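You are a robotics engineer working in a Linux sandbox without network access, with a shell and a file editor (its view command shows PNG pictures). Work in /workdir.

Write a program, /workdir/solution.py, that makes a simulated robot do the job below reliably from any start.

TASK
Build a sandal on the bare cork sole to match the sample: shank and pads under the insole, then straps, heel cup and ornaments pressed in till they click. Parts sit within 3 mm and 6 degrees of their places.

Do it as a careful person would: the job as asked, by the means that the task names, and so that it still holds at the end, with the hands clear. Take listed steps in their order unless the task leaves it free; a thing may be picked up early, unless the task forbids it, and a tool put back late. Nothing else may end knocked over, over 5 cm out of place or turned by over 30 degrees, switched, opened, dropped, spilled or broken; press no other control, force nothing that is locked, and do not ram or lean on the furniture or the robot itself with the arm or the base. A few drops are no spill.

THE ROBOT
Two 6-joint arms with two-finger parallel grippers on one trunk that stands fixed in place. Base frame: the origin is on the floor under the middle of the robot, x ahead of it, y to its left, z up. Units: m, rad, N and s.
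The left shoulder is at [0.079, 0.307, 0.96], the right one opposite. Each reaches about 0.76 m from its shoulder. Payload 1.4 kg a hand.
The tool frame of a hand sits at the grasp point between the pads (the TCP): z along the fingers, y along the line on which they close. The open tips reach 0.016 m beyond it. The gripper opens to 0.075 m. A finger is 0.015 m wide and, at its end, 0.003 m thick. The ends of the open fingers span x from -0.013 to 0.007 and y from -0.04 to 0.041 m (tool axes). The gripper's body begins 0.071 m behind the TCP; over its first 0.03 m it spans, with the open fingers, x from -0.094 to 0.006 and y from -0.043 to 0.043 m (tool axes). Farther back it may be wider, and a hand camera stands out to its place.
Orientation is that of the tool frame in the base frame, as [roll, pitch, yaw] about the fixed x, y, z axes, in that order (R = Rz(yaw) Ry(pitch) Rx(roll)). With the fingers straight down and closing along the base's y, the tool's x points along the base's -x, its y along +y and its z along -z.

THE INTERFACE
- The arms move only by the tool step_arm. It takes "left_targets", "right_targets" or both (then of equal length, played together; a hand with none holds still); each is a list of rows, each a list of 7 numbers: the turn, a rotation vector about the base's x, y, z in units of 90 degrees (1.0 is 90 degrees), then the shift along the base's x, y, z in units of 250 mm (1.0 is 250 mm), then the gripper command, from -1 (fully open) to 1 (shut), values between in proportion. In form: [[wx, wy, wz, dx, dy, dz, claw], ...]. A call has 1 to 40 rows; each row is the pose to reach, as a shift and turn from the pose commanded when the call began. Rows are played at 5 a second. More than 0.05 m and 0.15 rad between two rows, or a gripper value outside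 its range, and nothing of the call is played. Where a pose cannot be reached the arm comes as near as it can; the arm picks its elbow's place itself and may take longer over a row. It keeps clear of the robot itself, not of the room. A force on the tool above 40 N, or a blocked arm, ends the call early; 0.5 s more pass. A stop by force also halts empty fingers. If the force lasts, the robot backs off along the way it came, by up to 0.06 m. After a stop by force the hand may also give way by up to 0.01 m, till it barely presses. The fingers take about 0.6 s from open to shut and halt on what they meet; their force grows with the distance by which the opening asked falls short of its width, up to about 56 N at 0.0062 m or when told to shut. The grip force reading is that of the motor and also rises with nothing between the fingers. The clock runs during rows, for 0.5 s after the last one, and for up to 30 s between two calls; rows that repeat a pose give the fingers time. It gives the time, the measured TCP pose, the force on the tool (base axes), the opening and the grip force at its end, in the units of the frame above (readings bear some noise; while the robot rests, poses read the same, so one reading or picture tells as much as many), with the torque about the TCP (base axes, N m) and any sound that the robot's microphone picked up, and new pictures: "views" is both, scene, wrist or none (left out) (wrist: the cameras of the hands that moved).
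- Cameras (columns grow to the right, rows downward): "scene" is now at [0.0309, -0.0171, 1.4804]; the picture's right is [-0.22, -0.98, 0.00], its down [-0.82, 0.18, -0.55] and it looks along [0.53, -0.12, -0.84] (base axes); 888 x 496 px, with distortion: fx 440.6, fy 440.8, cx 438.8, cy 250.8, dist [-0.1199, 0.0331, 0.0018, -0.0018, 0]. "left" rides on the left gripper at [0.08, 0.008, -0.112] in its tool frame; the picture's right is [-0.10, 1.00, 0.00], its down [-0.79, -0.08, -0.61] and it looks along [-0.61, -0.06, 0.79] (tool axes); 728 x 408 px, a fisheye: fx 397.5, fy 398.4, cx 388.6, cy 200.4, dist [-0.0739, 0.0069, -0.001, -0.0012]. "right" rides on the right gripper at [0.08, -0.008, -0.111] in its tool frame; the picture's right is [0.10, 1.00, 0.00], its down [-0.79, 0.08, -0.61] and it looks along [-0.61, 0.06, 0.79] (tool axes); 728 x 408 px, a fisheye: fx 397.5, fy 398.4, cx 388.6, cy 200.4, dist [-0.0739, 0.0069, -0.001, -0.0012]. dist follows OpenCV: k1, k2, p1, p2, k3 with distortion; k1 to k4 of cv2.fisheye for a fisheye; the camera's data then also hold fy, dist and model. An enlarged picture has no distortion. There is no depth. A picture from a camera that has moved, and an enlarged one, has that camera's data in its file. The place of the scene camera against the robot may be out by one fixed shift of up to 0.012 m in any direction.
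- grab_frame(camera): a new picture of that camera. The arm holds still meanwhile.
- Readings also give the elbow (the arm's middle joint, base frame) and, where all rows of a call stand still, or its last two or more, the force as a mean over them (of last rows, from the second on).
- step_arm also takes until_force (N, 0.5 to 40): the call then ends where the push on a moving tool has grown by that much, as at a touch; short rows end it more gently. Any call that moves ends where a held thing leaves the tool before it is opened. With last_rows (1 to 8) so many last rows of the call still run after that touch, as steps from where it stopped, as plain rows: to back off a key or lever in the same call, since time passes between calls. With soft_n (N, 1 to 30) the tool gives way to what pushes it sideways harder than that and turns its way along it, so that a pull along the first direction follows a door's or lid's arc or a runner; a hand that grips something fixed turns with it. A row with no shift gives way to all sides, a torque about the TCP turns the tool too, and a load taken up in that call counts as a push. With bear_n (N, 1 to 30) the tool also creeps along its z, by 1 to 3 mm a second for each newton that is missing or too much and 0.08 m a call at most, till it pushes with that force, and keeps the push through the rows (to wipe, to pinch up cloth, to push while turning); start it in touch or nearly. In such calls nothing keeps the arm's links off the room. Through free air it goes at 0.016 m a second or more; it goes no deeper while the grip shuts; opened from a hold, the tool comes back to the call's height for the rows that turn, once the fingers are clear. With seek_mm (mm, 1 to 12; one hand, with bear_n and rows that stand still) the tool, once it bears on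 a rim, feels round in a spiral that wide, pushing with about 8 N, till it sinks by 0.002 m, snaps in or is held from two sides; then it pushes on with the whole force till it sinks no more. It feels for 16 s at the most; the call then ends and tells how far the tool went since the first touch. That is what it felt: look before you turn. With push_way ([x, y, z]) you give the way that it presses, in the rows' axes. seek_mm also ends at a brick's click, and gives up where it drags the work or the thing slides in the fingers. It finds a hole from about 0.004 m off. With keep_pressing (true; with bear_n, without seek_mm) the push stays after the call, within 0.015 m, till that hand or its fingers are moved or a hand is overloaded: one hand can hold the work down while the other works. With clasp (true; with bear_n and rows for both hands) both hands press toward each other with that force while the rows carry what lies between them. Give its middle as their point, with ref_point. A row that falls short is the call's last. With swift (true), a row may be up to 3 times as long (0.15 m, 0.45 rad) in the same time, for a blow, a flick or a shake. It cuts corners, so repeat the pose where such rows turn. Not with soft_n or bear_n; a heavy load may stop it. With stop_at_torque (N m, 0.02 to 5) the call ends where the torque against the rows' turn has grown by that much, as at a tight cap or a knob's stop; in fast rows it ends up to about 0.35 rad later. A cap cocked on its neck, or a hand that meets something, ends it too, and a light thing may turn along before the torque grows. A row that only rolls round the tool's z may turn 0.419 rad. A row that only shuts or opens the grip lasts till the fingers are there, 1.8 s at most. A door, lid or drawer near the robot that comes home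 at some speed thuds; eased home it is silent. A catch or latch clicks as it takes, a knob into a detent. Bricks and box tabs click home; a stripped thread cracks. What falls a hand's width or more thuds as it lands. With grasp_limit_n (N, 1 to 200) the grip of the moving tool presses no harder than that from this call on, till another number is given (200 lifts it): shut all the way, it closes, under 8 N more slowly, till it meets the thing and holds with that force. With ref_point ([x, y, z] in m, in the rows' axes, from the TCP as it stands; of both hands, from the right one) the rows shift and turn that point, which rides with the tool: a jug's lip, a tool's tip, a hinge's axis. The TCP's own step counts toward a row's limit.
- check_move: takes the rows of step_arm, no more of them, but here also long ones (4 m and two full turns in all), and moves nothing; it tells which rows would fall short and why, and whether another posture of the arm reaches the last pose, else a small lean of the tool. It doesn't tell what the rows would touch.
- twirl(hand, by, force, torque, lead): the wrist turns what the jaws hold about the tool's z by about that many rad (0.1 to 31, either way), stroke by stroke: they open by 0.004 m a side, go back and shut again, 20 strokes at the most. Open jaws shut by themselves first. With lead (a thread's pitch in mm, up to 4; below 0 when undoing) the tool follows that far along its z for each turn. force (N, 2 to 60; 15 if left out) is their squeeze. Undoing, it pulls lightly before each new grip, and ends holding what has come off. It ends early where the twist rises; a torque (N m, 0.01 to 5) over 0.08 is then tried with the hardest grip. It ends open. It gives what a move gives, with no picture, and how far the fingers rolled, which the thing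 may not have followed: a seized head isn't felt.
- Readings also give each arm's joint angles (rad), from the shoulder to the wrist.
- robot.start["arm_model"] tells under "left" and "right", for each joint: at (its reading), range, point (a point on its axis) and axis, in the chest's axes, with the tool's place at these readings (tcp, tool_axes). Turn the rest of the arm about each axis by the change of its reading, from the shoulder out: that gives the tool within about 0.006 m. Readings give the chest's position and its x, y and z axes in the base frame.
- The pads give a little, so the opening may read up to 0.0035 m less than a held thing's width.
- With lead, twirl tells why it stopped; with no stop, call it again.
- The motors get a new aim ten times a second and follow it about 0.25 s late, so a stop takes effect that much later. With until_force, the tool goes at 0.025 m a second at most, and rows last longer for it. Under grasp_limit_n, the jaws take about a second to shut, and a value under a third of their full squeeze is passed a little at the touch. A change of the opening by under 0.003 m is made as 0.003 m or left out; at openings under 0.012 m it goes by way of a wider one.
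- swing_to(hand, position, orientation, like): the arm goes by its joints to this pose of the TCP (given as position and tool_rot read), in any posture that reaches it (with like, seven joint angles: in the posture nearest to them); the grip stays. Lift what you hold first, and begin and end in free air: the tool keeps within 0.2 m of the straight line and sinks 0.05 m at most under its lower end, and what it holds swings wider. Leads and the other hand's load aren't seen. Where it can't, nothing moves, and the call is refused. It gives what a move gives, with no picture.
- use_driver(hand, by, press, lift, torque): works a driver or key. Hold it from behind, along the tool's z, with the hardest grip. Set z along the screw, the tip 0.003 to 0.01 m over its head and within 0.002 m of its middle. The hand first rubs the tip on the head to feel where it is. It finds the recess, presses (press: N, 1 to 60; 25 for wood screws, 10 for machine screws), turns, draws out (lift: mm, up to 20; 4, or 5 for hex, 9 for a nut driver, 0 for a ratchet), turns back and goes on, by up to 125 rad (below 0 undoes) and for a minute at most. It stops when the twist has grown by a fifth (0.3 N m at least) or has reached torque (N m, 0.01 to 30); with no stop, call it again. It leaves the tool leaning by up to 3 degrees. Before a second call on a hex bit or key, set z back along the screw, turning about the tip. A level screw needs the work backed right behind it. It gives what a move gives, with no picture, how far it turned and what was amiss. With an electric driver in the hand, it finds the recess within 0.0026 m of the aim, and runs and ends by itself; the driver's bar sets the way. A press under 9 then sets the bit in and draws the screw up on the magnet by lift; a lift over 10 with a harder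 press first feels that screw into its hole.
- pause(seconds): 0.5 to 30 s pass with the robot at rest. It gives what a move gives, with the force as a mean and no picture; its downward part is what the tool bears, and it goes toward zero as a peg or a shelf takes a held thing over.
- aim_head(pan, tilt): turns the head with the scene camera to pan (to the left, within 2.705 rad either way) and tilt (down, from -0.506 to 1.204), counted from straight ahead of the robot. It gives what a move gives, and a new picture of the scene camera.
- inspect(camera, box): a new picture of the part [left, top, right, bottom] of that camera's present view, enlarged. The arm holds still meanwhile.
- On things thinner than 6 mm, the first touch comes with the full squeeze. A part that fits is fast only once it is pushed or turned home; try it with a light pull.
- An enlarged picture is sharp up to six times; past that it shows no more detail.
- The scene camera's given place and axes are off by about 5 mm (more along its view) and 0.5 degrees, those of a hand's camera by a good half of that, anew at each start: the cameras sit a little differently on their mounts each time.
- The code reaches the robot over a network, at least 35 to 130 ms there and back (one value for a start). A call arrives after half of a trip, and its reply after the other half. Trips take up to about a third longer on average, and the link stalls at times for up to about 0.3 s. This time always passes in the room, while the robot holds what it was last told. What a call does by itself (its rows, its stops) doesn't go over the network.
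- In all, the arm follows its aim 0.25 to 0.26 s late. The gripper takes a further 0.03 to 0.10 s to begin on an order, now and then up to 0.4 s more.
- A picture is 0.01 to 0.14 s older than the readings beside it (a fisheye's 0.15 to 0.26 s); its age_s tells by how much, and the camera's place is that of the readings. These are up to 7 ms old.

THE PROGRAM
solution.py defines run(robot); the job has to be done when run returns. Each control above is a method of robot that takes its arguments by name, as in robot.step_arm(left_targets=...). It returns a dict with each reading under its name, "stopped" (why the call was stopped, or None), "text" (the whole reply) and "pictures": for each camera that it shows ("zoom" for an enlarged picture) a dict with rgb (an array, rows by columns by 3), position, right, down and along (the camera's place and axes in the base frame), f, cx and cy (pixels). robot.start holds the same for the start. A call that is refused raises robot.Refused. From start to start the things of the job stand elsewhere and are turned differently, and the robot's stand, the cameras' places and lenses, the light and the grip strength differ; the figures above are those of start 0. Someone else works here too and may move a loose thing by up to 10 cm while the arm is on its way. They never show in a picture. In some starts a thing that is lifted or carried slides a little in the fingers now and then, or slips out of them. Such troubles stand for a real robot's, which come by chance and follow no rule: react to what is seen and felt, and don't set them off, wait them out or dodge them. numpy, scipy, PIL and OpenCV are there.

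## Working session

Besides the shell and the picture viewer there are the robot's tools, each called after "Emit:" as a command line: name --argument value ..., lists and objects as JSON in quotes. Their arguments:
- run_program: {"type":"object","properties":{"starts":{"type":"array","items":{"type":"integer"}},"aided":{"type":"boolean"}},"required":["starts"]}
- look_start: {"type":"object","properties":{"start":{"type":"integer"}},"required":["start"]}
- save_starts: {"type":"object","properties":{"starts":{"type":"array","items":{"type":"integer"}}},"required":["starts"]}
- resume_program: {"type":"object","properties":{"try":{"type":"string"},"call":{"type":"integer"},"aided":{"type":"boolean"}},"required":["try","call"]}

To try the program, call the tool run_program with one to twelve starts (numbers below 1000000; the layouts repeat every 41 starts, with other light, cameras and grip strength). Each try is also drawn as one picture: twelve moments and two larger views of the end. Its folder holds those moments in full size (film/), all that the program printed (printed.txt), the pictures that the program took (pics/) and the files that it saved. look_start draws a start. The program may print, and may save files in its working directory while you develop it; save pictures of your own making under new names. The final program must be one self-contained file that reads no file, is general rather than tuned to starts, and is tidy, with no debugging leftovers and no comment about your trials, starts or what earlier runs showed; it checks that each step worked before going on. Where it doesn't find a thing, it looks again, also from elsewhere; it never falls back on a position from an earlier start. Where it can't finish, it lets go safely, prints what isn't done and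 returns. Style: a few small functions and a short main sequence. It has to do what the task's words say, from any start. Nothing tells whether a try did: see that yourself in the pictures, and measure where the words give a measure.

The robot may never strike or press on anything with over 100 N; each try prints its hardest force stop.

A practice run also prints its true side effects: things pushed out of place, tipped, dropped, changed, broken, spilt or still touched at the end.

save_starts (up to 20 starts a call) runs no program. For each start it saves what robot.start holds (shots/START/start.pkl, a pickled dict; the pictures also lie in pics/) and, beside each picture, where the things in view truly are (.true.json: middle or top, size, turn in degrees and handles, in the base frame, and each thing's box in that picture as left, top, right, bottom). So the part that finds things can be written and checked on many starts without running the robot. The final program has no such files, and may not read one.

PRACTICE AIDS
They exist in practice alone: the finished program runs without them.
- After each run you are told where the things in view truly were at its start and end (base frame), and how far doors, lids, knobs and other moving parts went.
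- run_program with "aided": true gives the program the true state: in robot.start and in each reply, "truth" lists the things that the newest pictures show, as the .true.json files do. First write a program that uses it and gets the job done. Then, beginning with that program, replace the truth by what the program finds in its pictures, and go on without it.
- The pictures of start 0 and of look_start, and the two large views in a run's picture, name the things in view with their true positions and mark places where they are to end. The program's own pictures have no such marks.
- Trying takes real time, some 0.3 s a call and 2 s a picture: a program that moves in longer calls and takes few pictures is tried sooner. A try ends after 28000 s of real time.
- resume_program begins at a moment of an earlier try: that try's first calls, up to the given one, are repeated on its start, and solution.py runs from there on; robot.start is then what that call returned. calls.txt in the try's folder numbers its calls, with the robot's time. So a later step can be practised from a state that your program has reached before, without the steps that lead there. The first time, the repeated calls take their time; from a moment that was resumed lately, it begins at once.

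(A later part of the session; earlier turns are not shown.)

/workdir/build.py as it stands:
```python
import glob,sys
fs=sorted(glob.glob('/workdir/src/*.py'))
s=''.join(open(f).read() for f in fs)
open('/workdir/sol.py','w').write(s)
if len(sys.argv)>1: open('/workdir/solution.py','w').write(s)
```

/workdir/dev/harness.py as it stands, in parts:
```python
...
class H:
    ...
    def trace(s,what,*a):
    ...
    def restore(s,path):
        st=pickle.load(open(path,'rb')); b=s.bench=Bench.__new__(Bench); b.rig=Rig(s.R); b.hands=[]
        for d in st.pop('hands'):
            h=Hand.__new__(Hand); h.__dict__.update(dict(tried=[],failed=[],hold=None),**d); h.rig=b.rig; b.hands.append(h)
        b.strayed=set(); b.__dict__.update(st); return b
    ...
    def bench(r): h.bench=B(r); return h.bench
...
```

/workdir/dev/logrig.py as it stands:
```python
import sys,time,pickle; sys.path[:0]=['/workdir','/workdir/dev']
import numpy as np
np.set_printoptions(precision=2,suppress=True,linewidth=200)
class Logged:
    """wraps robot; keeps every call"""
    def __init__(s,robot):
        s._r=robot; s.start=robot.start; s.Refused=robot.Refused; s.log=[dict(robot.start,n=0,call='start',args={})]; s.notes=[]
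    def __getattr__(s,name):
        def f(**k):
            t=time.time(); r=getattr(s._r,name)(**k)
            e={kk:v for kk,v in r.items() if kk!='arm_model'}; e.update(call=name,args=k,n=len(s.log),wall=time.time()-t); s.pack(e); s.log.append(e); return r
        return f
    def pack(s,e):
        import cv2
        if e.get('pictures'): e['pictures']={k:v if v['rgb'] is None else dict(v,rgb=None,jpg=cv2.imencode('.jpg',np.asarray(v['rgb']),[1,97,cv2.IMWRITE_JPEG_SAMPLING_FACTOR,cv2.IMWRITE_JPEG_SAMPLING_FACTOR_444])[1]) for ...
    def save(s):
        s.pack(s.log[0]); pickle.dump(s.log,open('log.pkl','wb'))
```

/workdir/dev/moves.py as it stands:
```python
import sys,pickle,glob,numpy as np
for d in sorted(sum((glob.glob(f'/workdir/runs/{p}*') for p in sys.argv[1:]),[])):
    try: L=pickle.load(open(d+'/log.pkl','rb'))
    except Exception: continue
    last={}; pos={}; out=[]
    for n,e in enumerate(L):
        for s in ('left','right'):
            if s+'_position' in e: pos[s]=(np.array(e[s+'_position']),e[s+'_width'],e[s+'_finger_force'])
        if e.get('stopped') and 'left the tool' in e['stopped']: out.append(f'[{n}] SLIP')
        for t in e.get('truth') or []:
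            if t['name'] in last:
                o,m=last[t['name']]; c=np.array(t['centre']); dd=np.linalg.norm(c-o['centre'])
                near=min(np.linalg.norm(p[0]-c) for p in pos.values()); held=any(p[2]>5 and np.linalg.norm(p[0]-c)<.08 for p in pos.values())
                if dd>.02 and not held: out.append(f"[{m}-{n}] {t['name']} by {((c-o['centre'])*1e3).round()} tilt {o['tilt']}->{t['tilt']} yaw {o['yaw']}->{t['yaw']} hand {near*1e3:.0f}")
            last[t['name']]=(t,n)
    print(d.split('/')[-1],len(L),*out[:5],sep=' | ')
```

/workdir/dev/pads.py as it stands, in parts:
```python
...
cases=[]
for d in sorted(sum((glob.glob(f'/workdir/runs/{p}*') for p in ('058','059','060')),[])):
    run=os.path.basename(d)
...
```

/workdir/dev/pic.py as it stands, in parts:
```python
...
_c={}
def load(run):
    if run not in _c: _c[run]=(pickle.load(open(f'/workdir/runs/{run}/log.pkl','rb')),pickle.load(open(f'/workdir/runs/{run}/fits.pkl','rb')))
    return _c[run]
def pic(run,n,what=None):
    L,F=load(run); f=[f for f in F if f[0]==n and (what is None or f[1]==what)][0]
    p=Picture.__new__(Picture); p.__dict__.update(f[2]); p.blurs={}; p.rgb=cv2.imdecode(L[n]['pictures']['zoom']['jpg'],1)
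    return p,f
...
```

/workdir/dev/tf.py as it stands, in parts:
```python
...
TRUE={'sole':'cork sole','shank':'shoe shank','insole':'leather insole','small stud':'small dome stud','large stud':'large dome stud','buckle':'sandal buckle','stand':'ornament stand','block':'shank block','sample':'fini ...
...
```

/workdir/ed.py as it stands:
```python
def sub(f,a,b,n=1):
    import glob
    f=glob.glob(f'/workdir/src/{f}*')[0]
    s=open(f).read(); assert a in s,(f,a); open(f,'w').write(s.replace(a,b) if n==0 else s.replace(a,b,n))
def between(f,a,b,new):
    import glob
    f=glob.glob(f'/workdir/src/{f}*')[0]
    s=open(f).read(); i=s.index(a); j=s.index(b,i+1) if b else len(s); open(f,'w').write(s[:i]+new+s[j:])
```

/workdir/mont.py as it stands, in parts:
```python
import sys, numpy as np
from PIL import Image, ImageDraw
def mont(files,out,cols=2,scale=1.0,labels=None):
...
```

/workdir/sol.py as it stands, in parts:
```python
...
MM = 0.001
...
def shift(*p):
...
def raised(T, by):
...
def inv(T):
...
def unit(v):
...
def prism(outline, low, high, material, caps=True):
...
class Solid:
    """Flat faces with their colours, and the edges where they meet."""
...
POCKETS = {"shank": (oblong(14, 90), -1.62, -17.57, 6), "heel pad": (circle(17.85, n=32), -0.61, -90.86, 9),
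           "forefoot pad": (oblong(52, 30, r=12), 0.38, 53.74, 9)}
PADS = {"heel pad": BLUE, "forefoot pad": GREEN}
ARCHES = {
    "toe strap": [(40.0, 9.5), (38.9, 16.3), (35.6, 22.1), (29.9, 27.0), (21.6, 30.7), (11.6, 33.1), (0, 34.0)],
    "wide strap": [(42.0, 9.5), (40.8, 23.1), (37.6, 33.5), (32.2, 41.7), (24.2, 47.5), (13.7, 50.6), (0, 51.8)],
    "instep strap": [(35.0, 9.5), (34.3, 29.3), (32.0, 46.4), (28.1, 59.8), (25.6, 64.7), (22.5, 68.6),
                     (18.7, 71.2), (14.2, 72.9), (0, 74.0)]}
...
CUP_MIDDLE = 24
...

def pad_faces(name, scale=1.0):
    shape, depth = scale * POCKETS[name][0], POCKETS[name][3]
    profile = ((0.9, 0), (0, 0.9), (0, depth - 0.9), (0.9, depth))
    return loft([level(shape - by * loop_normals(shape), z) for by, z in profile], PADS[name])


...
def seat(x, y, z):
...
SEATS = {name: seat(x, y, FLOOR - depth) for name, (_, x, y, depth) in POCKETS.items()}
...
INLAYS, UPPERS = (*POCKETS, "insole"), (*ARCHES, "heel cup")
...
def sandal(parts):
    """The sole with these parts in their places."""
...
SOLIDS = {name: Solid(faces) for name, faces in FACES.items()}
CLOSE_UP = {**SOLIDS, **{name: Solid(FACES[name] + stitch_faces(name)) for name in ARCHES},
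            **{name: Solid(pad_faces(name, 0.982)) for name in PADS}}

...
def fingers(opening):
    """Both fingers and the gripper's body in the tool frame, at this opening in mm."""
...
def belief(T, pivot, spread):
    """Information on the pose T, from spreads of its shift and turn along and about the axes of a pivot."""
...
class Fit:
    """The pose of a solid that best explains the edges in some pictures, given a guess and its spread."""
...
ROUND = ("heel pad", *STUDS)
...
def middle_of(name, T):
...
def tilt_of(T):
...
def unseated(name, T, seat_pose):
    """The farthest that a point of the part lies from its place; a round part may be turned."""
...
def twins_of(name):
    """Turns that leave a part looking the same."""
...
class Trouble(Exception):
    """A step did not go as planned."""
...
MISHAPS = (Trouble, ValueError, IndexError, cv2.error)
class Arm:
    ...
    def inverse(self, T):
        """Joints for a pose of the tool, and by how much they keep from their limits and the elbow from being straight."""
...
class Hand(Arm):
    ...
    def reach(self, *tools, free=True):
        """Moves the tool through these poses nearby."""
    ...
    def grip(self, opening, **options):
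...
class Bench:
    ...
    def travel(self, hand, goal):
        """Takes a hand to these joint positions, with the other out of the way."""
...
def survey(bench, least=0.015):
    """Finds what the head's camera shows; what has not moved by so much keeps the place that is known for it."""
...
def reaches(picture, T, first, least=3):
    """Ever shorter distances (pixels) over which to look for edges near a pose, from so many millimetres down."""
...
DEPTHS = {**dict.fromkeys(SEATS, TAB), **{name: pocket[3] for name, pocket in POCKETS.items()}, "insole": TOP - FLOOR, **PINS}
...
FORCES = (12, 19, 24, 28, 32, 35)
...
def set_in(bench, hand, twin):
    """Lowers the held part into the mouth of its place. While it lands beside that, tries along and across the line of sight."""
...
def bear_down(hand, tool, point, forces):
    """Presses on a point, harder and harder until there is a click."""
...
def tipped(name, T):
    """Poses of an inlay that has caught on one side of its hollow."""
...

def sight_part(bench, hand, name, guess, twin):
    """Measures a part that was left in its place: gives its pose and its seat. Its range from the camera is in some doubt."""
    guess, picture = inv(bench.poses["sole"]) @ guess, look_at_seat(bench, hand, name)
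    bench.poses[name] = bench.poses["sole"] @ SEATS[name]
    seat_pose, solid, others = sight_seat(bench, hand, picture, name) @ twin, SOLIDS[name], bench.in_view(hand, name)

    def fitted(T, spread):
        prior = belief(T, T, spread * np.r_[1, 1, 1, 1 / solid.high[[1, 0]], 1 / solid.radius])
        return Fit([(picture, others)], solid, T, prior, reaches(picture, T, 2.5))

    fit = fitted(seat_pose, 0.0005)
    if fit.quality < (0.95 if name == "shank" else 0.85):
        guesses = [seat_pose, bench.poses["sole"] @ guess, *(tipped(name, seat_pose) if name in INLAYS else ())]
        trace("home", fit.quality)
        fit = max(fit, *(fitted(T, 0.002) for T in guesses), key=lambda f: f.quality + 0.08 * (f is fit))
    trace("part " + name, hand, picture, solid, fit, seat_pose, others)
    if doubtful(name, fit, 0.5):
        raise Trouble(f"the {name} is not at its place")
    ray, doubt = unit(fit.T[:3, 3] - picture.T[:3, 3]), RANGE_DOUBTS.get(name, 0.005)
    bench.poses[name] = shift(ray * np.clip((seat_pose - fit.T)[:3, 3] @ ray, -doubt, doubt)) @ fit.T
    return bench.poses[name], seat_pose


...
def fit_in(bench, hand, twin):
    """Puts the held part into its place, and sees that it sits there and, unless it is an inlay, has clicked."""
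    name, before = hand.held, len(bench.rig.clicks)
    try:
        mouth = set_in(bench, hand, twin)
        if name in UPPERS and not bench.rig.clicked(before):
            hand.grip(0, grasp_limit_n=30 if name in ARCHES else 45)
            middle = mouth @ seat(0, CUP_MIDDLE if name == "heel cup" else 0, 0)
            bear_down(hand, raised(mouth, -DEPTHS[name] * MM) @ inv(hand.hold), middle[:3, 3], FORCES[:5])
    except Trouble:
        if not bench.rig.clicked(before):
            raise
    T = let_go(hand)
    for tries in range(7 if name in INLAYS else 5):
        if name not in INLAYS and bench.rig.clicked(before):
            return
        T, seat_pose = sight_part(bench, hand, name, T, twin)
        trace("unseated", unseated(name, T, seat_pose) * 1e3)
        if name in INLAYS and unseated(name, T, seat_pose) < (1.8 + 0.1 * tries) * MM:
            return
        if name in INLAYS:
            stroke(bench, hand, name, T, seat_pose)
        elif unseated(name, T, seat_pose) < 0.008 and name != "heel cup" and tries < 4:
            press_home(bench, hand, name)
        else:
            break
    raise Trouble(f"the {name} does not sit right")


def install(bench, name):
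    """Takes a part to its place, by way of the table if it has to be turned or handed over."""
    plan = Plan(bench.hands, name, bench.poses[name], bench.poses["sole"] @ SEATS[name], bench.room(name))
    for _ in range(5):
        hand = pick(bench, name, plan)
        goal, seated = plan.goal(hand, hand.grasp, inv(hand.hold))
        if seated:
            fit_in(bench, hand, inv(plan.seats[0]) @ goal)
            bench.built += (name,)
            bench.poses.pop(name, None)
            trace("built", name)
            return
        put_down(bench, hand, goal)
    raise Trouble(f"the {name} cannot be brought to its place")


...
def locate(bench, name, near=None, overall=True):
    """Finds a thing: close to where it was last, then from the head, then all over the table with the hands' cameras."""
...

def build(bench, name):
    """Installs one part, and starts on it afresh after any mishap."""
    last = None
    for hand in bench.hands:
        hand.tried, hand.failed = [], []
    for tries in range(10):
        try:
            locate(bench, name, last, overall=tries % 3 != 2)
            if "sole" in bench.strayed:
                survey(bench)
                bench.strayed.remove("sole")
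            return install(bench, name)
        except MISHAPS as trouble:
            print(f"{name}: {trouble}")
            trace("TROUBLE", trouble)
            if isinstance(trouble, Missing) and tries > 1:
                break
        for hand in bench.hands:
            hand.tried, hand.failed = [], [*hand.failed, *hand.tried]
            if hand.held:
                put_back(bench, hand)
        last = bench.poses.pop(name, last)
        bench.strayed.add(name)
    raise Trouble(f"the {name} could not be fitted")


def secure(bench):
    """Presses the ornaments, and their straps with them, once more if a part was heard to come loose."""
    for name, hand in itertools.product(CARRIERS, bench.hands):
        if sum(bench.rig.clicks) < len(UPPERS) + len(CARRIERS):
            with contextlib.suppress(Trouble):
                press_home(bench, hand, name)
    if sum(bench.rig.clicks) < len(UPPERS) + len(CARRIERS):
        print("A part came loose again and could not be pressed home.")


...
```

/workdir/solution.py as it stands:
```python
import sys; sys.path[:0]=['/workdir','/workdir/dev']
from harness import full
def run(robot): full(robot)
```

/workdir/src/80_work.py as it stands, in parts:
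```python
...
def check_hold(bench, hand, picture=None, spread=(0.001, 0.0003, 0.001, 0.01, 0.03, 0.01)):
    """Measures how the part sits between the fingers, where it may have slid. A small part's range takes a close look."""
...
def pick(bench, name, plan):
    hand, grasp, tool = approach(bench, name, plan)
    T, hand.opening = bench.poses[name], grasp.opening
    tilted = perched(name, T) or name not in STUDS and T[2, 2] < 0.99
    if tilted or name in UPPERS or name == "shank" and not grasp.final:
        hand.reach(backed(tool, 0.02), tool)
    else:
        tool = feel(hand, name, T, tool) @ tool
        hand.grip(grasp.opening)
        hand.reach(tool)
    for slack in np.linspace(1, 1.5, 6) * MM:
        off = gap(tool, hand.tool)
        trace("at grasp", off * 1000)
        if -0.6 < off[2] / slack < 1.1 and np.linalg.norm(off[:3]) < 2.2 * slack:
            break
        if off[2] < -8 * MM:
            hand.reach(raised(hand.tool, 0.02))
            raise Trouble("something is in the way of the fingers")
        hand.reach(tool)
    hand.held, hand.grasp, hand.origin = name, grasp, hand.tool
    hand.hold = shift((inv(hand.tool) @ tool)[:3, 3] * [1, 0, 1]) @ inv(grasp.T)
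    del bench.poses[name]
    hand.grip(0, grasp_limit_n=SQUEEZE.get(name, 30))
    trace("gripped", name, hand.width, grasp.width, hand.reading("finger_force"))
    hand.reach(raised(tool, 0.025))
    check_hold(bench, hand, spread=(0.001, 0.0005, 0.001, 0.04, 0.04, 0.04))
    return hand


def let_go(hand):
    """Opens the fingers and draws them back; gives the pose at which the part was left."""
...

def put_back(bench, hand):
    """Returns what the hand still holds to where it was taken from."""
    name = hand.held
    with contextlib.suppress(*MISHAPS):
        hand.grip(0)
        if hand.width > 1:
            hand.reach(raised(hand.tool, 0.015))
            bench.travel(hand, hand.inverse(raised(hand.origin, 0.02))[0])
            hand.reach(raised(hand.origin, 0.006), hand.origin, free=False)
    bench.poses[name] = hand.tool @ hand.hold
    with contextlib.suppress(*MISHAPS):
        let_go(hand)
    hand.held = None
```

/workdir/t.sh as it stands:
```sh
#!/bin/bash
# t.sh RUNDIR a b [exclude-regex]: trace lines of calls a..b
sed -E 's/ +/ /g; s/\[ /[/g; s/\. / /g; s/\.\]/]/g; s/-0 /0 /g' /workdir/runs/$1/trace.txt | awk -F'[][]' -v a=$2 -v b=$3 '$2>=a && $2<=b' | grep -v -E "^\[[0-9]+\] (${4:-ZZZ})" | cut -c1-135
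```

View /workdir/v/m.png

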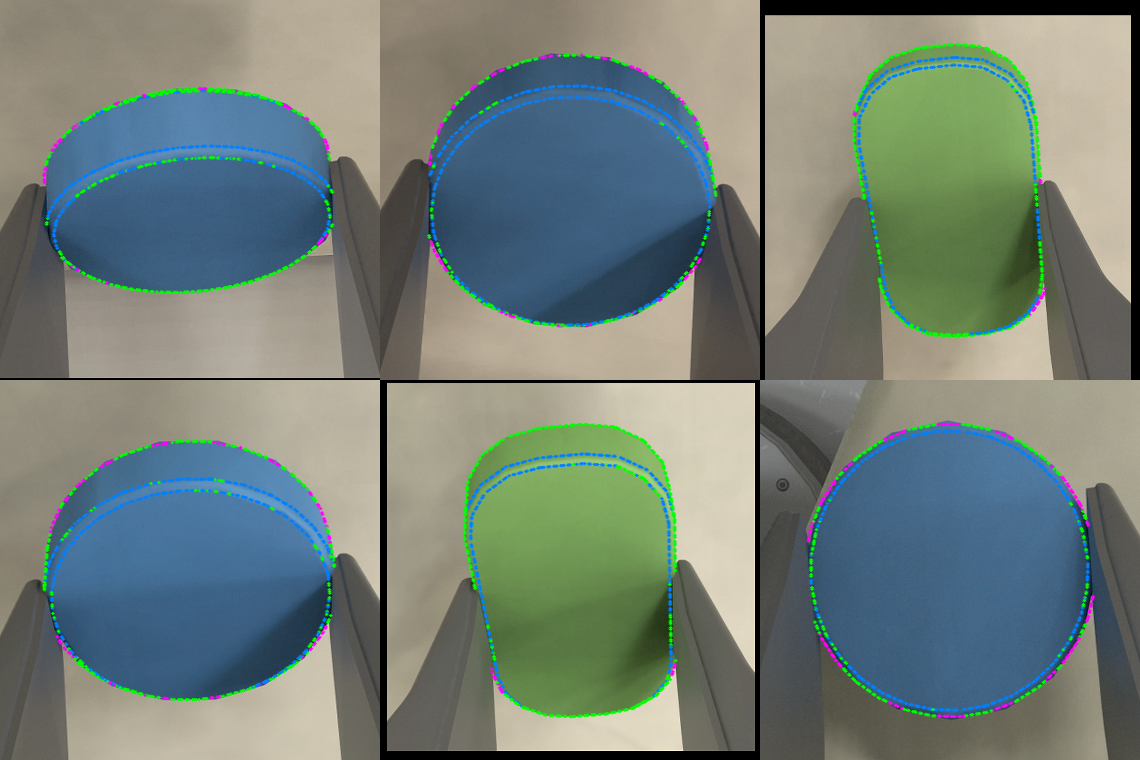

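```bash
cd /workdir/dev; cat > pads2.py <<'E'
from pic import *
cases=pickle.load(open('/tmp/pads.pkl','rb'))
for name in PADS:
  for scale,rot in ((.982,.04),(.975,.04),(.975,.02),(.975,.01)):
    solid=Solid(prism(scale*POCKETS[name][0],0,9,PADS[name])); out=[]
    for p,f in cases:
        if f[1][5:]!=name: continue
        T,tool=f[4],f[5]; own=[(fingers(round(f[6],1)),tool)]
        fit=Fit([(p,own)],solid,T,belief(T,tool@shift(0,0,.012),(0.001,0.0005,0.001,rot,rot,0.04)),reaches(p,tool,2),count=800)
        ray=unit(T[:3,3]-p.T[:3,3]); view=lambda T:np.degrees(np.arccos(-ray@T[:3,2]))
        out.append((view(fit.T)-view(T),tilt_of(fit.T),fit.quality,(middle_of(name,fit.T)-middle_of(name,T))@ray*1e3,(middle_of(name,fit.T)-middle_of(name,T))[2]*1e3))
    print(name,scale,rot,np.mean(out,0),np.std(out,0),np.max(out,0)[1],np.min(out,0)[2])
E
python3 pads2.py
```

```text
heel pad 0.982 0.04 [ 0.39  2.16  0.9   1.75 -0.59] [1.05 1.55 0.04 1.36 0.86] 5.636380280667124 0.8352562890107811
heel pad 0.975 0.04 [0.41 2.26 0.9  0.93 0.01] [1.13 1.84 0.03 1.52 0.94] 8.401879116741583 0.8390867579908675
heel pad 0.975 0.02 [ 0.22  1.75  0.89  0.96 -0.01] [0.76 1.05 0.04 1.46 0.89] 4.54875147602305 0.8126498248202104
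heel pad 0.975 0.01 [ 0.17  1.33  0.89  0.98 -0.03] [0.52 0.7  0.04 1.44 0.89] 3.1460331133497226 0.8064046579330422
forefoot pad 0.982 0.04 [-0.01  1.07  0.94  0.51  0.16] [1.06 0.9  0.02 0.87 1.03] 4.977452747857152 0.8878710771840542
forefoot pad 0.975 0.04 [ 0.02  1.07  0.94 -0.44  0.73] [1.07 0.92 0.02 0.84 0.93] 5.021089435212383 0.8806875631951467
forefoot pad 0.975 0.02 [ 0.03  1.05  0.95 -0.43  0.73] [1.02 0.87 0.02 0.82 0.9 ] 4.774574789992398 0.8632290786136939
forefoot pad 0.975 0.01 [ 0.08  0.95  0.93 -0.46  0.76] [0.74 0.62 0.05 0.76 0.77] 3.1746372183534115 0.7293103448275862
```

```bash
cd /workdir/dev; cat > pads3.py <<'E'
from pic import *
import pic as P,os,re
from tf import TRUE
M={n:[SOLIDS[n],Solid(prism(.978*POCKETS[n][0],0,9,PADS[n])),Solid(prism(.96*POCKETS[n][0],0,9,PADS[n])),Solid(prism(.978*POCKETS[n][0],0,8.4,PADS[n]))] for n in PADS}
res={n:[] for n in PADS}
for d in sorted(sum((glob.glob(f'/workdir/runs/{p}*') for p in ('057','058','059','060')),[])):
    run=os.path.basename(d)
    try: L,F=load(run)
    except Exception: continue
    for f in F:
        if not (f[1].startswith('part') and f[1].endswith('pad')): continue
        name=f[1][5:]; p,f=pic(run,f[0],f[1]); seat_pose=f[4]; t=[t for t in L[f[0]]['truth'] if t['name']==name]
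        if not t: continue
        others=[(sandal(tuple(list(SEATS)[:list(SEATS).index(name)])),[g for g in F if g[0]==f[0] and g[1]=='sole'][0][3]),(fingers(round(f[6],1)),f[5])]
        row=[t[0]['tilt']]
        for solid in M[name]:
            def fitted(T,spread): return Fit([(p,others)],solid,T,belief(T,T,spread*np.r_[1,1,1,1/solid.high[[1,0]],1/solid.radius]),reaches(p,T,2.5))
            row+=[fitted(seat_pose,.0005).quality,max(fitted(T,.002).quality for T in [seat_pose,*tipped(name,seat_pose)])]
        res[name].append(row)
    P._c.clear()
for n,r in res.items():
    r=np.array(r); s=r[:,0]<2; print(n,s.sum(),'seated mean',r[s].mean(0),'min',r[s].min(0),'worst margin',(r[s][:,2::2]-r[s][:,1::2]).max(0)); print(r[~s])
E
python3 pads3.py
```

```text
heel pad 32 seated mean [0.    0.848 0.917 0.652 0.977 0.561 0.908 0.632 0.974] min [0.    0.717 0.856 0.408 0.913 0.334 0.687 0.384 0.902] worst margin [0.173 0.592 0.666 0.616]
[[10.     0.616  0.944  0.432  0.999  0.442  0.999  0.408  0.999]
 [12.     0.6    0.932  0.6    0.912  0.54   0.767  0.593  0.85 ]
 [15.     0.374  0.951  0.432  0.822  0.495  0.81   0.45   0.859]
 [13.     0.431  0.92   0.456  0.835  0.556  0.827  0.469  0.853]
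 [13.     0.488  0.926  0.552  0.834  0.504  0.808  0.551  0.863]
 [23.     0.237  0.926  0.182  0.99   0.205  0.988  0.172  0.988]
 [22.     0.533  0.937  0.487  0.995  0.429  0.994  0.499  0.995]
 [21.     0.584  0.938  0.518  0.995  0.426  0.995  0.495  0.994]
 [20.     0.548  0.928  0.466  1.     0.36   0.996  0.411  1.   ]
 [19.     0.475  0.94   0.427  1.     0.374  1.     0.384  1.   ]
 [11.     0.552  0.94   0.476  0.998  0.373  0.998  0.472  0.998]]
forefoot pad 30 seated mean [0.    0.691 0.891 0.619 0.957 0.571 0.925 0.594 0.957] min [0.    0.543 0.85  0.53  0.909 0.447 0.829 0.383 0.913] worst margin [0.352 0.449 0.553 0.58 ]
[[ 9.     0.483  0.86   0.489  0.887  0.463  0.888  0.475  0.889]
 [ 9.     0.491  0.944  0.588  0.912  0.526  0.912  0.454  0.912]
 [ 7.     0.618  0.931  0.568  0.948  0.527  0.947  0.57   0.967]
 [11.     0.288  0.888  0.308  0.966  0.289  0.948  0.302  0.967]]
```

```bash
cd /workdir/dev; cat > pads3.py <<'E'
from pic import *
import pic as P,os,re
from tf import TRUE
res={n:[] for n in INLAYS}
for d in sorted(sum((glob.glob(f'/workdir/runs/{p}*') for p in ('055','056','057','058','059','060')),[])):
    run=os.path.basename(d)
    try: L,F=load(run)
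    except Exception: continue
    for f in F:
        if not (f[1].startswith('part') and f[1].endswith('pad')): continue
        name=f[1][5:]; p,f=pic(run,f[0],f[1]); seat_pose=f[4]; t=[t for t in L[f[0]]['truth'] if t['name']==name]
        if not t: continue
        others=[(sandal(tuple(list(SEATS)[:list(SEATS).index(name)])),[g for g in F if g[0]==f[0] and g[1]=='sole'][0][3]),(fingers(round(f[6],1)),f[5])]
        row=[t[0]['tilt'],(t[0]['centre'][2]-.766)*1e3]; solid=SOLIDS[name]; ray=unit(seat_pose[:3,3]-p.T[:3,3])
        def fitted(T,spread): return Fit([(p,others)],solid,T,belief(T,T,spread*np.r_[1,1,1,1/solid.high[[1,0]],1/solid.radius]),reaches(p,T,2.5))
        row+=[max(fitted(T,.002).quality for T in [seat_pose,*tipped(name,seat_pose)])]
        row+=[fitted(shift(-ray*k*MM)@seat_pose,.0005).quality for k in (0,2,4,6)]
        res[name].append(row)
    P._c.clear()
for n,r in res.items():
    if not r: continue
    r=np.array(r); s=(r[:,0]<2)&(r[:,1]<1.5); print(n,s.sum(),'seated mean',r[s].mean(0),'min',r[s].min(0),'worst margin',(r[s][:,2:3]-r[s][:,3:]).max(0)); print(r[~s])
E
python3 pads3.py
```

```text
heel pad 107 seated mean [0.    0.    0.908 0.827 0.876 0.875 0.797] min [0. 0. 0. 0. 0. 0. 0.] worst margin [0.632 0.632 0.632 0.632]
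[[21.     6.     0.934  0.382  0.43   0.565  0.801]
 [21.     6.     0.944  0.466  0.51   0.574  0.878]
 [18.     5.     0.938  0.459  0.584  0.691  0.932]
 [18.     5.     0.945  0.432  0.614  0.893  0.923]
 [10.     3.     0.944  0.616  0.928  0.923  0.913]
 [12.     4.     0.932  0.6    0.561  0.701  0.706]
 [15.     4.     0.951  0.374  0.483  0.622  0.622]
 [13.     4.     0.92   0.431  0.542  0.663  0.643]
 [13.     4.     0.926  0.488  0.543  0.694  0.773]
 [23.     7.     0.926  0.237  0.279  0.334  0.622]
 [22.     6.     0.937  0.533  0.538  0.59   0.755]
 [21.     6.     0.938  0.584  0.524  0.576  0.751]
 [20.     6.     0.928  0.548  0.559  0.653  0.87 ]
 [19.     5.     0.94   0.475  0.579  0.705  0.921]
 [11.     4.     0.94   0.552  0.733  0.887  0.886]]
forefoot pad 48 seated mean [0.    0.    0.889 0.655 0.896 0.892 0.856] min [0.    0.    0.85  0.527 0.866 0.861 0.594] worst margin [0.357 0.038 0.008 0.3  ]
[[20.     5.     0.765  0.311  0.351  0.384  0.447]
 [10.     4.     0.906  0.443  0.589  0.599  0.851]
 [ 9.     4.     0.86   0.483  0.468  0.624  0.836]
 [ 9.     4.     0.944  0.491  0.612  0.672  0.795]
 [ 7.     4.     0.931  0.618  0.634  0.911  0.892]
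 [11.     5.     0.888  0.288  0.287  0.35   0.394]]
```

```bash
cd /workdir; python3 - <<'E'
from ed import *
sub('20','''def pad_faces(name, scale=1.0):
    shape, depth = scale * POCKETS[name][0], POCKETS[name][3]''','''def pad_faces(name):
    shape, depth = POCKETS[name][0], POCKETS[name][3]''')
sub('20',"Solid(pad_faces(name, 0.982)) for name in PADS}}","Solid(prism(0.978 * POCKETS[name][0], 0, 9, colour)) for name, colour in PADS.items()}}")
sub('80','''    hand.reach(raised(tool, 0.025))
    check_hold(bench, hand, spread=(0.001, 0.0005, 0.001, 0.04, 0.04, 0.04))
''','''    hand.reach(raised(tool, 0.025))
    if hand.width < 0.4 * grasp.width - 1:
        raise Trouble(f"the fingers missed the {name}")
    check_hold(bench, hand, spread=(0.001, 0.0005, 0.001, *[0.02 if name in PADS else 0.04] * 3))
''')
between('80','def put_back(bench, hand):',None,'''def put_back(bench, hand):
    """Takes what the hand still holds to where it came from."""
    hand.grip(0)
    if hand.width > 1:
        hand.reach(raised(hand.tool, 0.015))
        bench.travel(hand, hand.inverse(raised(hand.origin, 0.02))[0])
        hand.reach(raised(hand.origin, 0.006), hand.origin, free=False)


def empty(bench, hand, stay):
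    """Frees a hand after a mishap, with its part put back unless that is to stay where it is."""
    with contextlib.suppress(*MISHAPS):
        if not stay:
            put_back(bench, hand)
    bench.poses[hand.held] = hand.tool @ hand.hold
    with contextlib.suppress(*MISHAPS):
        let_go(hand)
    hand.held = None
''') if False else None
E
cat ed.py
```

```text
def sub(f,a,b,n=1):
    import glob
    f=glob.glob(f'/workdir/src/{f}*')[0]
    s=open(f).read(); assert a in s,(f,a); open(f,'w').write(s.replace(a,b) if n==0 else s.replace(a,b,n))
def between(f,a,b,new):
    import glob
    f=glob.glob(f'/workdir/src/{f}*')[0]
    s=open(f).read(); i=s.index(a); j=s.index(b,i+1) if b else len(s); open(f,'w').write(s[:i]+new+s[j:])
```

```bash
cd /workdir; python3 - <<'E'
from ed import *
sub('80','''    hand.reach(raised(tool, 0.025))
    if hand.width < 0.4 * grasp.width - 1:
        raise Trouble(f"the fingers missed the {name}")
''','''    if hand.width < 0.4 * grasp.width - 1:
        raise Trouble(f"the fingers missed the {name}")
    hand.reach(raised(tool, 0.025))
''')
between('80','def put_back(bench, hand):',None,'''def put_back(bench, hand):
    """Takes what the hand still holds to where it came from."""
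    hand.grip(0)
    if hand.width > 1:
        hand.reach(raised(hand.tool, 0.015))
        bench.travel(hand, hand.inverse(raised(hand.origin, 0.02))[0])
        hand.reach(raised(hand.origin, 0.006), hand.origin, free=False)


def empty(bench, hand, seated):
    """Frees a hand after a mishap; its part is put back unless it is seated."""
    if not seated:
        with contextlib.suppress(*MISHAPS):
            put_back(bench, hand)
    bench.poses[hand.held] = hand.tool @ hand.hold
    with contextlib.suppress(*MISHAPS):
        let_go(hand)
    hand.held = None
''')
sub('85','''def sight_part(bench, hand, name, guess, twin):
    """Measures a part that was left in its place: gives its pose and its seat. Its range from the camera is in some doubt."""''','''def sight_part(bench, hand, name, guess, twin, favour):
    """Measures a part that was left in its place, with some favour for its being seated: gives its pose and its seat.
    Its range from the camera is in some doubt."""''')
sub('85',"key=lambda f: f.quality + 0.08 * (f is fit))\n    trace(\"part","key=lambda f: f.quality + favour * (f is fit))\n    trace(\"part")
between('85','    try:\n        mouth = set_in','    T = let_go(hand)','''    mouth = set_in(bench, hand, twin)
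    if name in UPPERS and not bench.rig.clicked(before):
        hand.grip(0, grasp_limit_n=30 if name in ARCHES else 45)
        middle = mouth @ seat(0, CUP_MIDDLE if name == "heel cup" else 0, 0)
        bear_down(hand, raised(mouth, -DEPTHS[name] * MM) @ inv(hand.hold), middle[:3, 3], FORCES[:5])
''')
sub('85',"sight_part(bench, hand, name, T, twin)","sight_part(bench, hand, name, T, twin, 0.08 + 0.03 * tries * (name in ROUND))")
sub('85','''            fit_in(bench, hand, inv(plan.seats[0]) @ goal)
            bench.built += (name,)
            bench.poses.pop(name, None)
            trace("built", name)
            return
''','''            return fit_in(bench, hand, inv(plan.seats[0]) @ goal)
''')
between('90','def build(bench, name):','def secure','''def lies_home(bench, name, T):
    """Whether an inlay that was seen at T is down in its hollow."""
    seats = bench.poses["sole"] @ SEATS[name] @ twins_of(name)
    return T is not None and min(unseated(name, T, place) for place in seats) < (DEPTHS[name] + 1) / 2 * MM


def build(bench, name):
    """Installs one part, and starts on it afresh after any mishap."""
    last, before = None, len(bench.rig.clicks)
    for hand in bench.hands:
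        hand.tried, hand.failed = [], []
    for tries in range(10):
        try:
            locate(bench, name, last, overall=tries % 3 != 2)
            if "sole" in bench.strayed:
                survey(bench)
                bench.strayed.remove("sole")
            return install(bench, name)
        except MISHAPS as trouble:
            print(f"{name}: {trouble}")
            trace("TROUBLE", trouble)
            if isinstance(trouble, Missing) and tries > 1:
                break
        clicked = name not in INLAYS and bench.rig.clicked(before)
        for hand in bench.hands:
            hand.tried, hand.failed = [], [*hand.failed, *hand.tried]
            if hand.held:
                empty(bench, hand, clicked)
        last = bench.poses.pop(name, last)
        if clicked or tries and name in INLAYS and lies_home(bench, name, last):
            return
        bench.strayed.add(name)
    raise Trouble(f"the {name} could not be fitted")


''')
sub('90','''            build(bench, name)
''','''            build(bench, name)
            bench.built += (name,)
            bench.poses.pop(name, None)
            trace("built", name)
''')
E
python3 build.py; python3 -c "import sol"; grep -n "build(" dev/res.py dev/harness.py; cat dev/res.py
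```

```text
dev/res.py:2:run,n=sys.argv[1:3]; body=sys.argv[3] if len(sys.argv)>3 else 'for name in loose(b): build(b,name)'
import sys
run,n=sys.argv[1:3]; body=sys.argv[3] if len(sys.argv)>3 else 'for name in loose(b): build(b,name)'
open('/workdir/solution.py','w').write(f'''import sys; sys.path[:0]=['/workdir','/workdir/dev']
from harness import *
def run(robot):
    h=H(robot)
    try:
        b=h.restore('/workdir/runs/{run}/state{n}.pkl')
        {body}
    except Trouble as t: print('STOP',t)
    finally:
        for n in SEATS: h.say('END',n,h.true_seat(n))
        h.R.save()
''')
```

```bash
cd /workdir; sed -i "s/else 'for name in loose(b): build(b,name)'/else 'for name in loose(b): build(b,name); b.built+=(name,); b.poses.pop(name,None); h.trace(\"built\",name)'/" dev/res.py; sed -i "s/h.rig=b.rig; b.hands.append(h)/h.rig=b.rig; h.nominal=Arm(h.side); b.hands.append(h)/" dev/harness.py; ls runs/059_start13/state*; grep -n -E "TROUBLE|BUILT|gripped buckle|put down|scan" runs/059_start13/trace.txt | cut -d: -f2- | tail -32 | cut -c1-120
```

```text
runs/059_start13/state105.pkl
runs/059_start13/state146.pkl
runs/059_start13/state174.pkl
runs/059_start13/state297.pkl
runs/059_start13/state361.pkl
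runs/059_start13/state409.pkl
runs/059_start13/state458.pkl
runs/059_start13/state534.pkl
runs/059_start13/state577.pkl
runs/059_start13/state62.pkl
[311] put down [ 1.5  1.1  1.9  1.  -2.4 -2.5]
[330] put down [-1.3 -0.6  0.3  0.5  2.3 -1.3]
[361] BUILT toe strap TRUE [ 0.4  0.2 -0.2] yaw 0.0 tilt 0
[377] put down [-0.5 -3.   1.  -9.6 -0.6 -8.6]
[409] BUILT wide strap TRUE [ 0.4  0.1 -0.1] yaw 0.0 tilt 0
[421] put down [ 0.5  1.1  5.3  4.6  9.8 -6.2]
[458] BUILT instep strap TRUE [-0.  -0.1 -0.2] yaw 0.0 tilt 0
[473] put down [ 2.7  1.4  0.7  9.6 -2.7 -0.2]
[494] TROUBLE it slipped out of the fingers
[503] scan [36.5  0.1 74. ] {'heel cup': array([334., -90., 770.])}
[534] BUILT heel cup TRUE [ 0.9 -0.2 -0.1] yaw -1.0 tilt 0
[577] BUILT small stud TRUE [-0.9  0.2  0.4] yaw 35.0 tilt 0
[588] gripped buckle 0.0 28.13954755588368 21.1
[590] TROUBLE the buckle is not held as it should be
[597] scan [ 53.8 -22.7  74. ] {'buckle': array([ 544., -191.,  759.])}
[609] gripped buckle 53.8 55.72357828509976 29.7
[614] put down [ 2.7  3.7  5.1 -1.9 13.8 15.8]
[622] TROUBLE the buckle is not where it was
[625] scan [ 37.4 -36.8  74. ] {}
[627] scan [ 30.5 -33.7  74. ] {}
[629] scan [ 50.5 -33.7  74. ] {}
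[634] scan [ 30.5 -15.3  74. ] {}
[639] scan [ 50.5 -15.3  74. ] {}
[641] scan [30.5  3.1 74. ] {}
[644] scan [50.5  3.1 74. ] {}
[649] scan [30.5 21.5 74. ] {}
[651] scan [50.5 21.5 74. ] {}
[654] scan [30.5 39.9 74. ] {}
[657] scan [50.5 39.9 74. ] {}
[659] scan [30.5 58.3 74. ] {}
[662] scan [50.5 58.3 74. ] {}
[662] TROUBLE the buckle is nowhere to be seen
```

```bash
cd /workdir; sed -n '590,600p' runs/059_start13/calls.txt | cut -c1-100; python3 dev/res.py 059_start13 577 "[x.synchronise() for x in b.hands]; b.poses.pop('buckle'); b.strayed.add('buckle'); scan(b,np.array([.538,-.227,.74])); build(b,'buckle')"; cat solution.py | head -8
```

```text
590 1086.9 s inspect
591 1088.6 s step_arm
592 1089.8 s step_arm
593 1091.1 s step_arm
594 1093.0 s step_arm
595 1098.5 s step_arm
596 1100.1 s step_arm
597 1100.1 s inspect
598 1120.0 s step_arm
599 1124.4 s step_arm
600 1124.4 s inspect
import sys; sys.path[:0]=['/workdir','/workdir/dev']
from harness import *
def run(robot):
    h=H(robot)
    try:
        b=h.restore('/workdir/runs/059_start13/state577.pkl')
        [x.synchronise() for x in b.hands]; b.poses.pop('buckle'); b.strayed.add('buckle'); scan(b,np.array([.538,-.227,.74])); build(b,'buckle')
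    except Trouble as t: print('STOP',t)
```

Emit:
resume_program --try "059_start13" --call 597 --aided true

```text
start 13: the program ran to its end; ended at 2302 s after 396 calls; force stops 0; side effects: none; picture: runs/061_start13/film.png
truly, at the start (base frame, m): cork sole middle [0.45, 0.01, 0.757], turned -180.0 degrees; shoe shank middle [0.412, 0.35, 0.755], turned 168.0 degrees; heel pad middle [0.517, 0.468, 0.744], turned 97.0 degrees; forefoot pad middle [0.382, 0.458, 0.744], turned 74.0 degrees; leather insole middle [0.292, 0.415, 0.756], turned -177.0 degrees; heel cup middle [0.449, -0.325, 0.763], turned -26.0 degrees; toe strap middle [0.244, -0.272, 0.749], turned -128.0 degrees; wide strap middle [0.308, -0.05, 0.757], turned -153.0 degrees; instep strap middle [0.346, -0.315, 0.753], turned -78.0 degrees; small dome stud middle [0.237, -0.201, 0.747], turned -56.0 degrees; sandal buckle middle [0.545, -0.224, 0.762], turned 176.0 degrees; large dome stud middle [0.307, -0.169, 0.747], turned -120.0 degrees; ornament stand middle [0.508, -0.222, 0.749], turned -94.0 degrees; finished sandal middle [0.576, 0.125, 0.795], turned -179.0 degrees; shank block middle [0.412, 0.35, 0.746], turned -102.0 degrees; sample sign middle [0.59, -0.105, 0.765], turned -90.0 degrees
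truly, at the end (base frame, m): cork sole middle [0.449, 0.011, 0.757], turned -179.0 degrees; shoe shank middle [0.451, 0.027, 0.768], turned 1.0 degrees; heel pad middle [0.448, 0.101, 0.766], turned 34.0 degrees; forefoot pad middle [0.449, -0.043, 0.766], turned 1.0 degrees; leather insole middle [0.449, 0.01, 0.773], turned -180.0 degrees; heel cup middle [0.449, 0.11, 0.793], turned -180.0 degrees; toe strap middle [0.447, -0.063, 0.782], turned 1.0 degrees; wide strap middle [0.451, -0.019, 0.791], turned 1.0 degrees; instep strap middle [0.451, 0.033, 0.802], turned 1.0 degrees; small dome stud middle [0.447, -0.063, 0.802], turned -144.0 degrees; sandal buckle middle [0.275, 0.082, 0.754], turned -40.0 degrees; large dome stud middle [0.307, -0.169, 0.747], turned -120.0 degrees; shank block middle [0.412, 0.35, 0.746], turned -102.0 degrees; insole rest middle [0.292, 0.417, 0.747], turned -87.0 degrees; vacuum flask middle [0.35, -0.67, 1.086], turned 0.0 degrees; flask cup middle [0.35, -0.67, 1.192], turned 0.0 degrees
buckle: the buckle cannot be brought to its place
buckle: the hand does not get to the buckle
buckle: the buckle is not where it was
buckle: the buckle is not where it was
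buckle: the hand does not get to the buckle
buckle: the buckle is not where it was
buckle: the buckle is nowhere to be seen
STOP the buckle could not be fitted
```

```bash
cd /workdir; ./t.sh 061_start13 0 400 "sole|evenness|stand|sign|large|small|at grasp|sample|rest|block|felt" | grep -v "{}" | head -90; python3 dev/moves.py 061 >/dev/null; cd dev; python3 - <<'E'
from pic import *
L,F=load('061_start13'); last=None
for n,e in enumerate(L):
    if e.get('call')=='inspect':
        t=[(t['centre'],t['tilt']) for t in e.get('truth') or [] if 'buckle' in t['name']]
        if t and t!=last: print(n,*t[0],end=' | '); last=t
E
```

```text
[4] scan [53.8 -22.7 74 ] {'buckle': array([547., -190., 745])}
[6] buckle r q 0.71 n 235 [0.6 6.4 -1.6 -1.7 0.1 0.1]
[8] buckle r q 0.58 n 155 [-1 1.3 0.7 0.3 -0.4 -1.3]
[14] gripped buckle 53.900000000000006 55.869608470813006 29.2
[16] hold buckle r q 0.68 n 403 [-0.7 -2.7 1.3 0.3 2.4 1.1]
[18] hold buckle r q 0.68 n 402 [0 -0.1 -0.1 -0.2 0.6 -0.2]
[19] put down [1.3 0.2 -0.2 6.3 -7.3 -2 ]
[25] buckle r q 0.62 n 268 [11.6 -22 0.4 -0.3 3.1 -0.4]
[27] buckle r q 0.54 n 261 [-1.1 0.3 -0.6 0.3 -1.3 4.6]
[29] buckle r q 0.50 n 263 [-0.6 1.5 0.6 0.1 0 0.5]
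[32] gripped buckle 53.8 55.869608470813006 30.4
[34] hold buckle r q 0.67 n 382 [0.3 -0.3 -0.4 1 -1.2 3.5]
[37] hold buckle r q 0.68 n 384 [0.1 0 0.1 0.1 -0.2 -0.1]
[38] put down [-0.8 0 -3.6 -7.7 -1.1 10.6]
[44] buckle r q 0.70 n 275 [5.9 30.8 -0.4 -2 1.1 -12.7]
[46] buckle r q 0.62 n 264 [3 -1 -0.7 0.8 -0.7 -0.2]
[49] gripped buckle 53.8 55.869608470813006 29.7
[51] hold buckle r q 0.62 n 388 [0.1 -0.1 0.7 0.5 0.5 1.6]
[54] hold buckle r q 0.63 n 395 [0 -0.1 -0.1 0 -1.2 -0.1]
[55] put down [-1.3 1 -2.5 -1.3 2.9 3.4]
[61] buckle r q 0.64 n 265 [6.7 -23.4 0.4 1.3 2.3 1.2]
[63] buckle r q 0.49 n 262 [-1.1 3.3 0.7 -1.6 -1.4 3 ]
[65] buckle r q 0.46 n 260 [0.4 -1.4 -0.7 -0.2 0.1 -0.5]
[69] gripped buckle 54.0 55.869608470813006 29.8
[71] hold buckle r q 0.67 n 385 [-0.2 0.1 -0.1 0.7 1.4 0.7]
[74] hold buckle r q 0.71 n 385 [0.2 0.1 -0.3 0 0 0 ]
[75] put down [-0.9 -0.6 -4 -15.3 0 8.5]
[81] buckle r q 0.74 n 260 [0.4 19 -0.5 -2 0.7 -3.2]
[83] buckle r q 0.64 n 252 [2.4 -1.1 -0.5 0.9 -0.7 -0.5]
[85] gripped buckle 53.8 55.869608470813006 29.5
[87] hold buckle r q 0.50 n 383 [0.3 0.7 0.1 -2.7 0.2 -0.4]
[89] hold buckle r q 0.66 n 392 [-0.4 0.5 0.2 3 1.4 -0.2]
[90] put down [2.3 0.6 5.3 -6.7 8.4 11.5]
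[93] TROUBLE the buckle cannot be brought to its place
[95] scan [36.7 -35.5 74 ] {'buckle': array([370., -374., 745])}
[98] buckle r q 0.70 n 271 [1.1 -2.4 -1.3 1.2 1.8 -0.2]
[100] buckle r q 0.48 n 264 [-0.9 2.4 1.8 -1.6 -0.9 0.2]
[102] gripped buckle 53.900000000000006 55.869608470813006 25.9
[104] hold buckle r q 0.64 n 391 [-0.2 0.2 -0.2 0.8 0 -2.3]
[107] hold buckle r q 0.67 n 390 [0 0.2 -0.5 0.4 -1.1 0.1]
[108] put down [0.9 0.3 -2.6 -2.4 -6.1 5.5]
[115] buckle l q 0.67 n 269 [11.3 -0.9 5.4 -0.7 -1.8 -2.4]
[117] buckle l q 0.47 n 262 [-0.5 5.8 3.9 -0.2 1.5 -5.5]
[121] buckle r q 0.83 n 310 [-7.9 5.5 -8.7 6.6 -7.9 -2.6]
[124] buckle r q 0.61 n 245 [3.4 3.3 -1.7 -13.2 -3 173.3]
[126] buckle r q 0.60 n 264 [-0.1 -2.6 -0.1 1.9 0.8 9.3]
[128] buckle r q 0.62 n 268 [-0.1 0.6 0.2 0 -0.2 -0.4]
[128] TROUBLE the hand does not get to the buckle
[131] scan [36.2 -21.6 74 ] {'buckle': array([360., -217., 743])}
[134] buckle r q 0.77 n 267 [0.4 2.5 -1.1 -1.5 1.4 1.7]
[136] buckle r q 0.63 n 265 [0.4 0.2 0 0.5 -1.2 -1.4]
[140] gripped buckle 53.900000000000006 55.869608470813006 30.2
[142] hold buckle r q 0.68 n 408 [-0.2 -1.4 0.6 0.2 1.3 0.6]
[144] hold buckle r q 0.66 n 393 [0 -0.1 -0.1 0.1 -0.7 0 ]
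[145] put down [0.2 1.1 -2.3 6.6 1.6 -2.4]
[151] buckle r q 0.66 n 263 [9 -26.5 -0.6 1.4 2.2 4 ]
[153] buckle r q 0.49 n 264 [-2 3.4 1.3 -1.7 -1.2 1.3]
[156] gripped buckle 53.8 55.869608470813006 29.9
[158] hold buckle r q 0.65 n 381 [0 -0.4 -0.4 0.8 1.6 0.1]
[161] hold buckle r q 0.70 n 380 [0.2 0.3 -1.1 -0.1 0.1 -0.1]
[162] put down [1.8 -2.3 -4.1 -15.3 -11.6 4.1]
[168] buckle r q 0.72 n 272 [1 21.4 -0.9 -2.1 1 0.8]
[173] buckle l q 0.67 n 266 [7.9 -15.1 5.8 1.9 -1.3 0.2]
[175] buckle l q 0.44 n 257 [-0.2 3.8 3.5 4.7 -0.1 -0.3]
[175] TROUBLE the buckle is not where it was
[179] scan [36.6 -22.4 74 ] {'buckle': array([357., -212., 745])}
[183] buckle l q 0.73 n 274 [7.8 -10 5.6 0.2 -0.1 0.1]
[188] buckle r q 0.69 n 261 [-6.3 5.6 -2.9 -3.2 0.3 0.4]
[190] buckle r q 0.65 n 259 [0.5 5.7 -3.1 1.7 0 0 ]
[192] buckle r q 0.62 n 263 [-0.5 0.7 -0.3 0.3 0.1 -0.3]
[196] gripped buckle 53.8 55.869608470813006 29.7
[198] hold buckle r q 0.66 n 393 [0.1 -1 0.6 0 0.3 -0.1]
[200] hold buckle r q 0.65 n 393 [0 -0.1 -0.4 0.1 -0.2 0 ]
[201] put down [0.6 0.4 -2.4 6.2 7.1 1 ]
[207] buckle r q 0.71 n 260 [7.2 -20.6 0.2 1.5 1.9 -1.4]
[209] buckle r q 0.47 n 257 [-0.9 1.2 -1.5 3.4 0.7 0.8]
[211] buckle r q 0.64 n 259 [-0.4 0.7 1 6.2 -9.4 179.5]
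[213] buckle r q 0.49 n 266 [-0.3 1.4 1.1 -1.4 -0.5 0.2]
[217] gripped buckle 53.8 55.869608470813006 29.4
[219] hold buckle r q 0.68 n 389 [-0.2 -0.1 -0.7 1 0 -0.4]
[222] hold buckle r q 0.68 n 389 [0.1 0.1 -0.5 0 -0.1 -0.1]
[223] put down [-1.1 -0.7 -3.3 -11.4 4 4.7]
[229] buckle r q 0.79 n 263 [-0.1 20.8 -0.6 -1.9 0.9 -0.8]
[234] buckle l q 0.73 n 273 [7.2 -12.4 6.3 2.4 -1 -1.4]
[236] buckle l q 0.49 n 260 [1.1 3.6 2.9 -0.9 0.5 -3.5]
[238] buckle l q 0.54 n 262 [-0.4 0.3 -0.6 0.7 -0.6 4 ]
[240] buckle l q 0.44 n 249 [-0.2 0.1 1.1 -1.6 -0.3 0.7]
[240] TROUBLE the buckle is not where it was
[244] scan [36.2 -21.7 74 ] {'buckle': array([354., -209., 744])}
[248] buckle l q 0.74 n 269 [9.7 -11 5.6 0.3 -0.2 0.3]
4 [0.554, -0.187, 0.744] 180 | 16 [0.552, -0.187, 0.77] 179 | 18 [0.374, -0.357, 0.785] 93 | 25 [0.386, -0.375, 0.744] 180 | 34 [0.384, -0.376, 0.77] 179 | 37 [0.363, -0.229, 0.786] 93 | 44 [0.371, -0.202, 0.744] 180 | 51 [0.373, -0.202, 0.772] 180 | 54 [0.373, -0.356, 0.783] 92 | 61 [0.379, -0.375, 0.744] 180 | 71 [0.38, -0.373, 0.77] 179 | 74 [0.363, -0.23, 0.776] 93 | 81 [0.366, -0.214, 0.744] 180 | 87 [0.365, -0.213, 0.768] 179 | 89 [0.371, -0.356, 0.774] 96 | 95 [0.381, -0.372, 0.744] 180 | 104 [0.382, -0.375, 0.772] 179 | 107 [0.362, -0.228, 0.777] 93 | 115 [0.37, -0.22, 0.744] 180 | 142 [0.368, -0.219, 0.769] 178 | 144 [0.373, -0.356, 0.785] 93 | 151 [0.382, -0.378, 0.744] 180 | 158 [0.382, -0.377, 0.771] 179 | 161 [0.367, -0.232, 0.78] 93 | 168 [0.368, -0.214, 0.744] 180 | 198 [0.369, -0.217, 0.77] 179 | 200 [0.373, -0.357, 0.784] 93 | 207 [0.381, -0.373, 0.744] 180 | 219 [0.379, -0.373, 0.769] 180 | 222 [0.364, -0.23, 0.777] 93 | 229 [0.365, -0.212, 0.744] 180 | 279 [0.361, -0.211, 0.769] 180 | 281 [0.373, -0.357, 0.781] 93 | 288 [0.381, -0.376, 0.744] 180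 | 294 [0.382, -0.375, 0.77] 179 | 297 [0.365, -0.228, 0.784] 93 | 304 [0.367, -0.211, 0.744] 180 | 323 [0.365, -0.204, 0.753] 178 | 326 [0.269, 0.086, 0.767] 93 | 334 [0.275, 0.082, 0.754] 90 | 
```

```bash
cd /workdir; R=runs/061_start13; python3 mont.py v/m.png 3 0.55 $R/f0027_buckle* $R/f0046_buckle* $R/f0153_buckle* $R/f0034_hold* $R/f0037_hold* $R/f0175_buckle*
```

```text
(no output)
```

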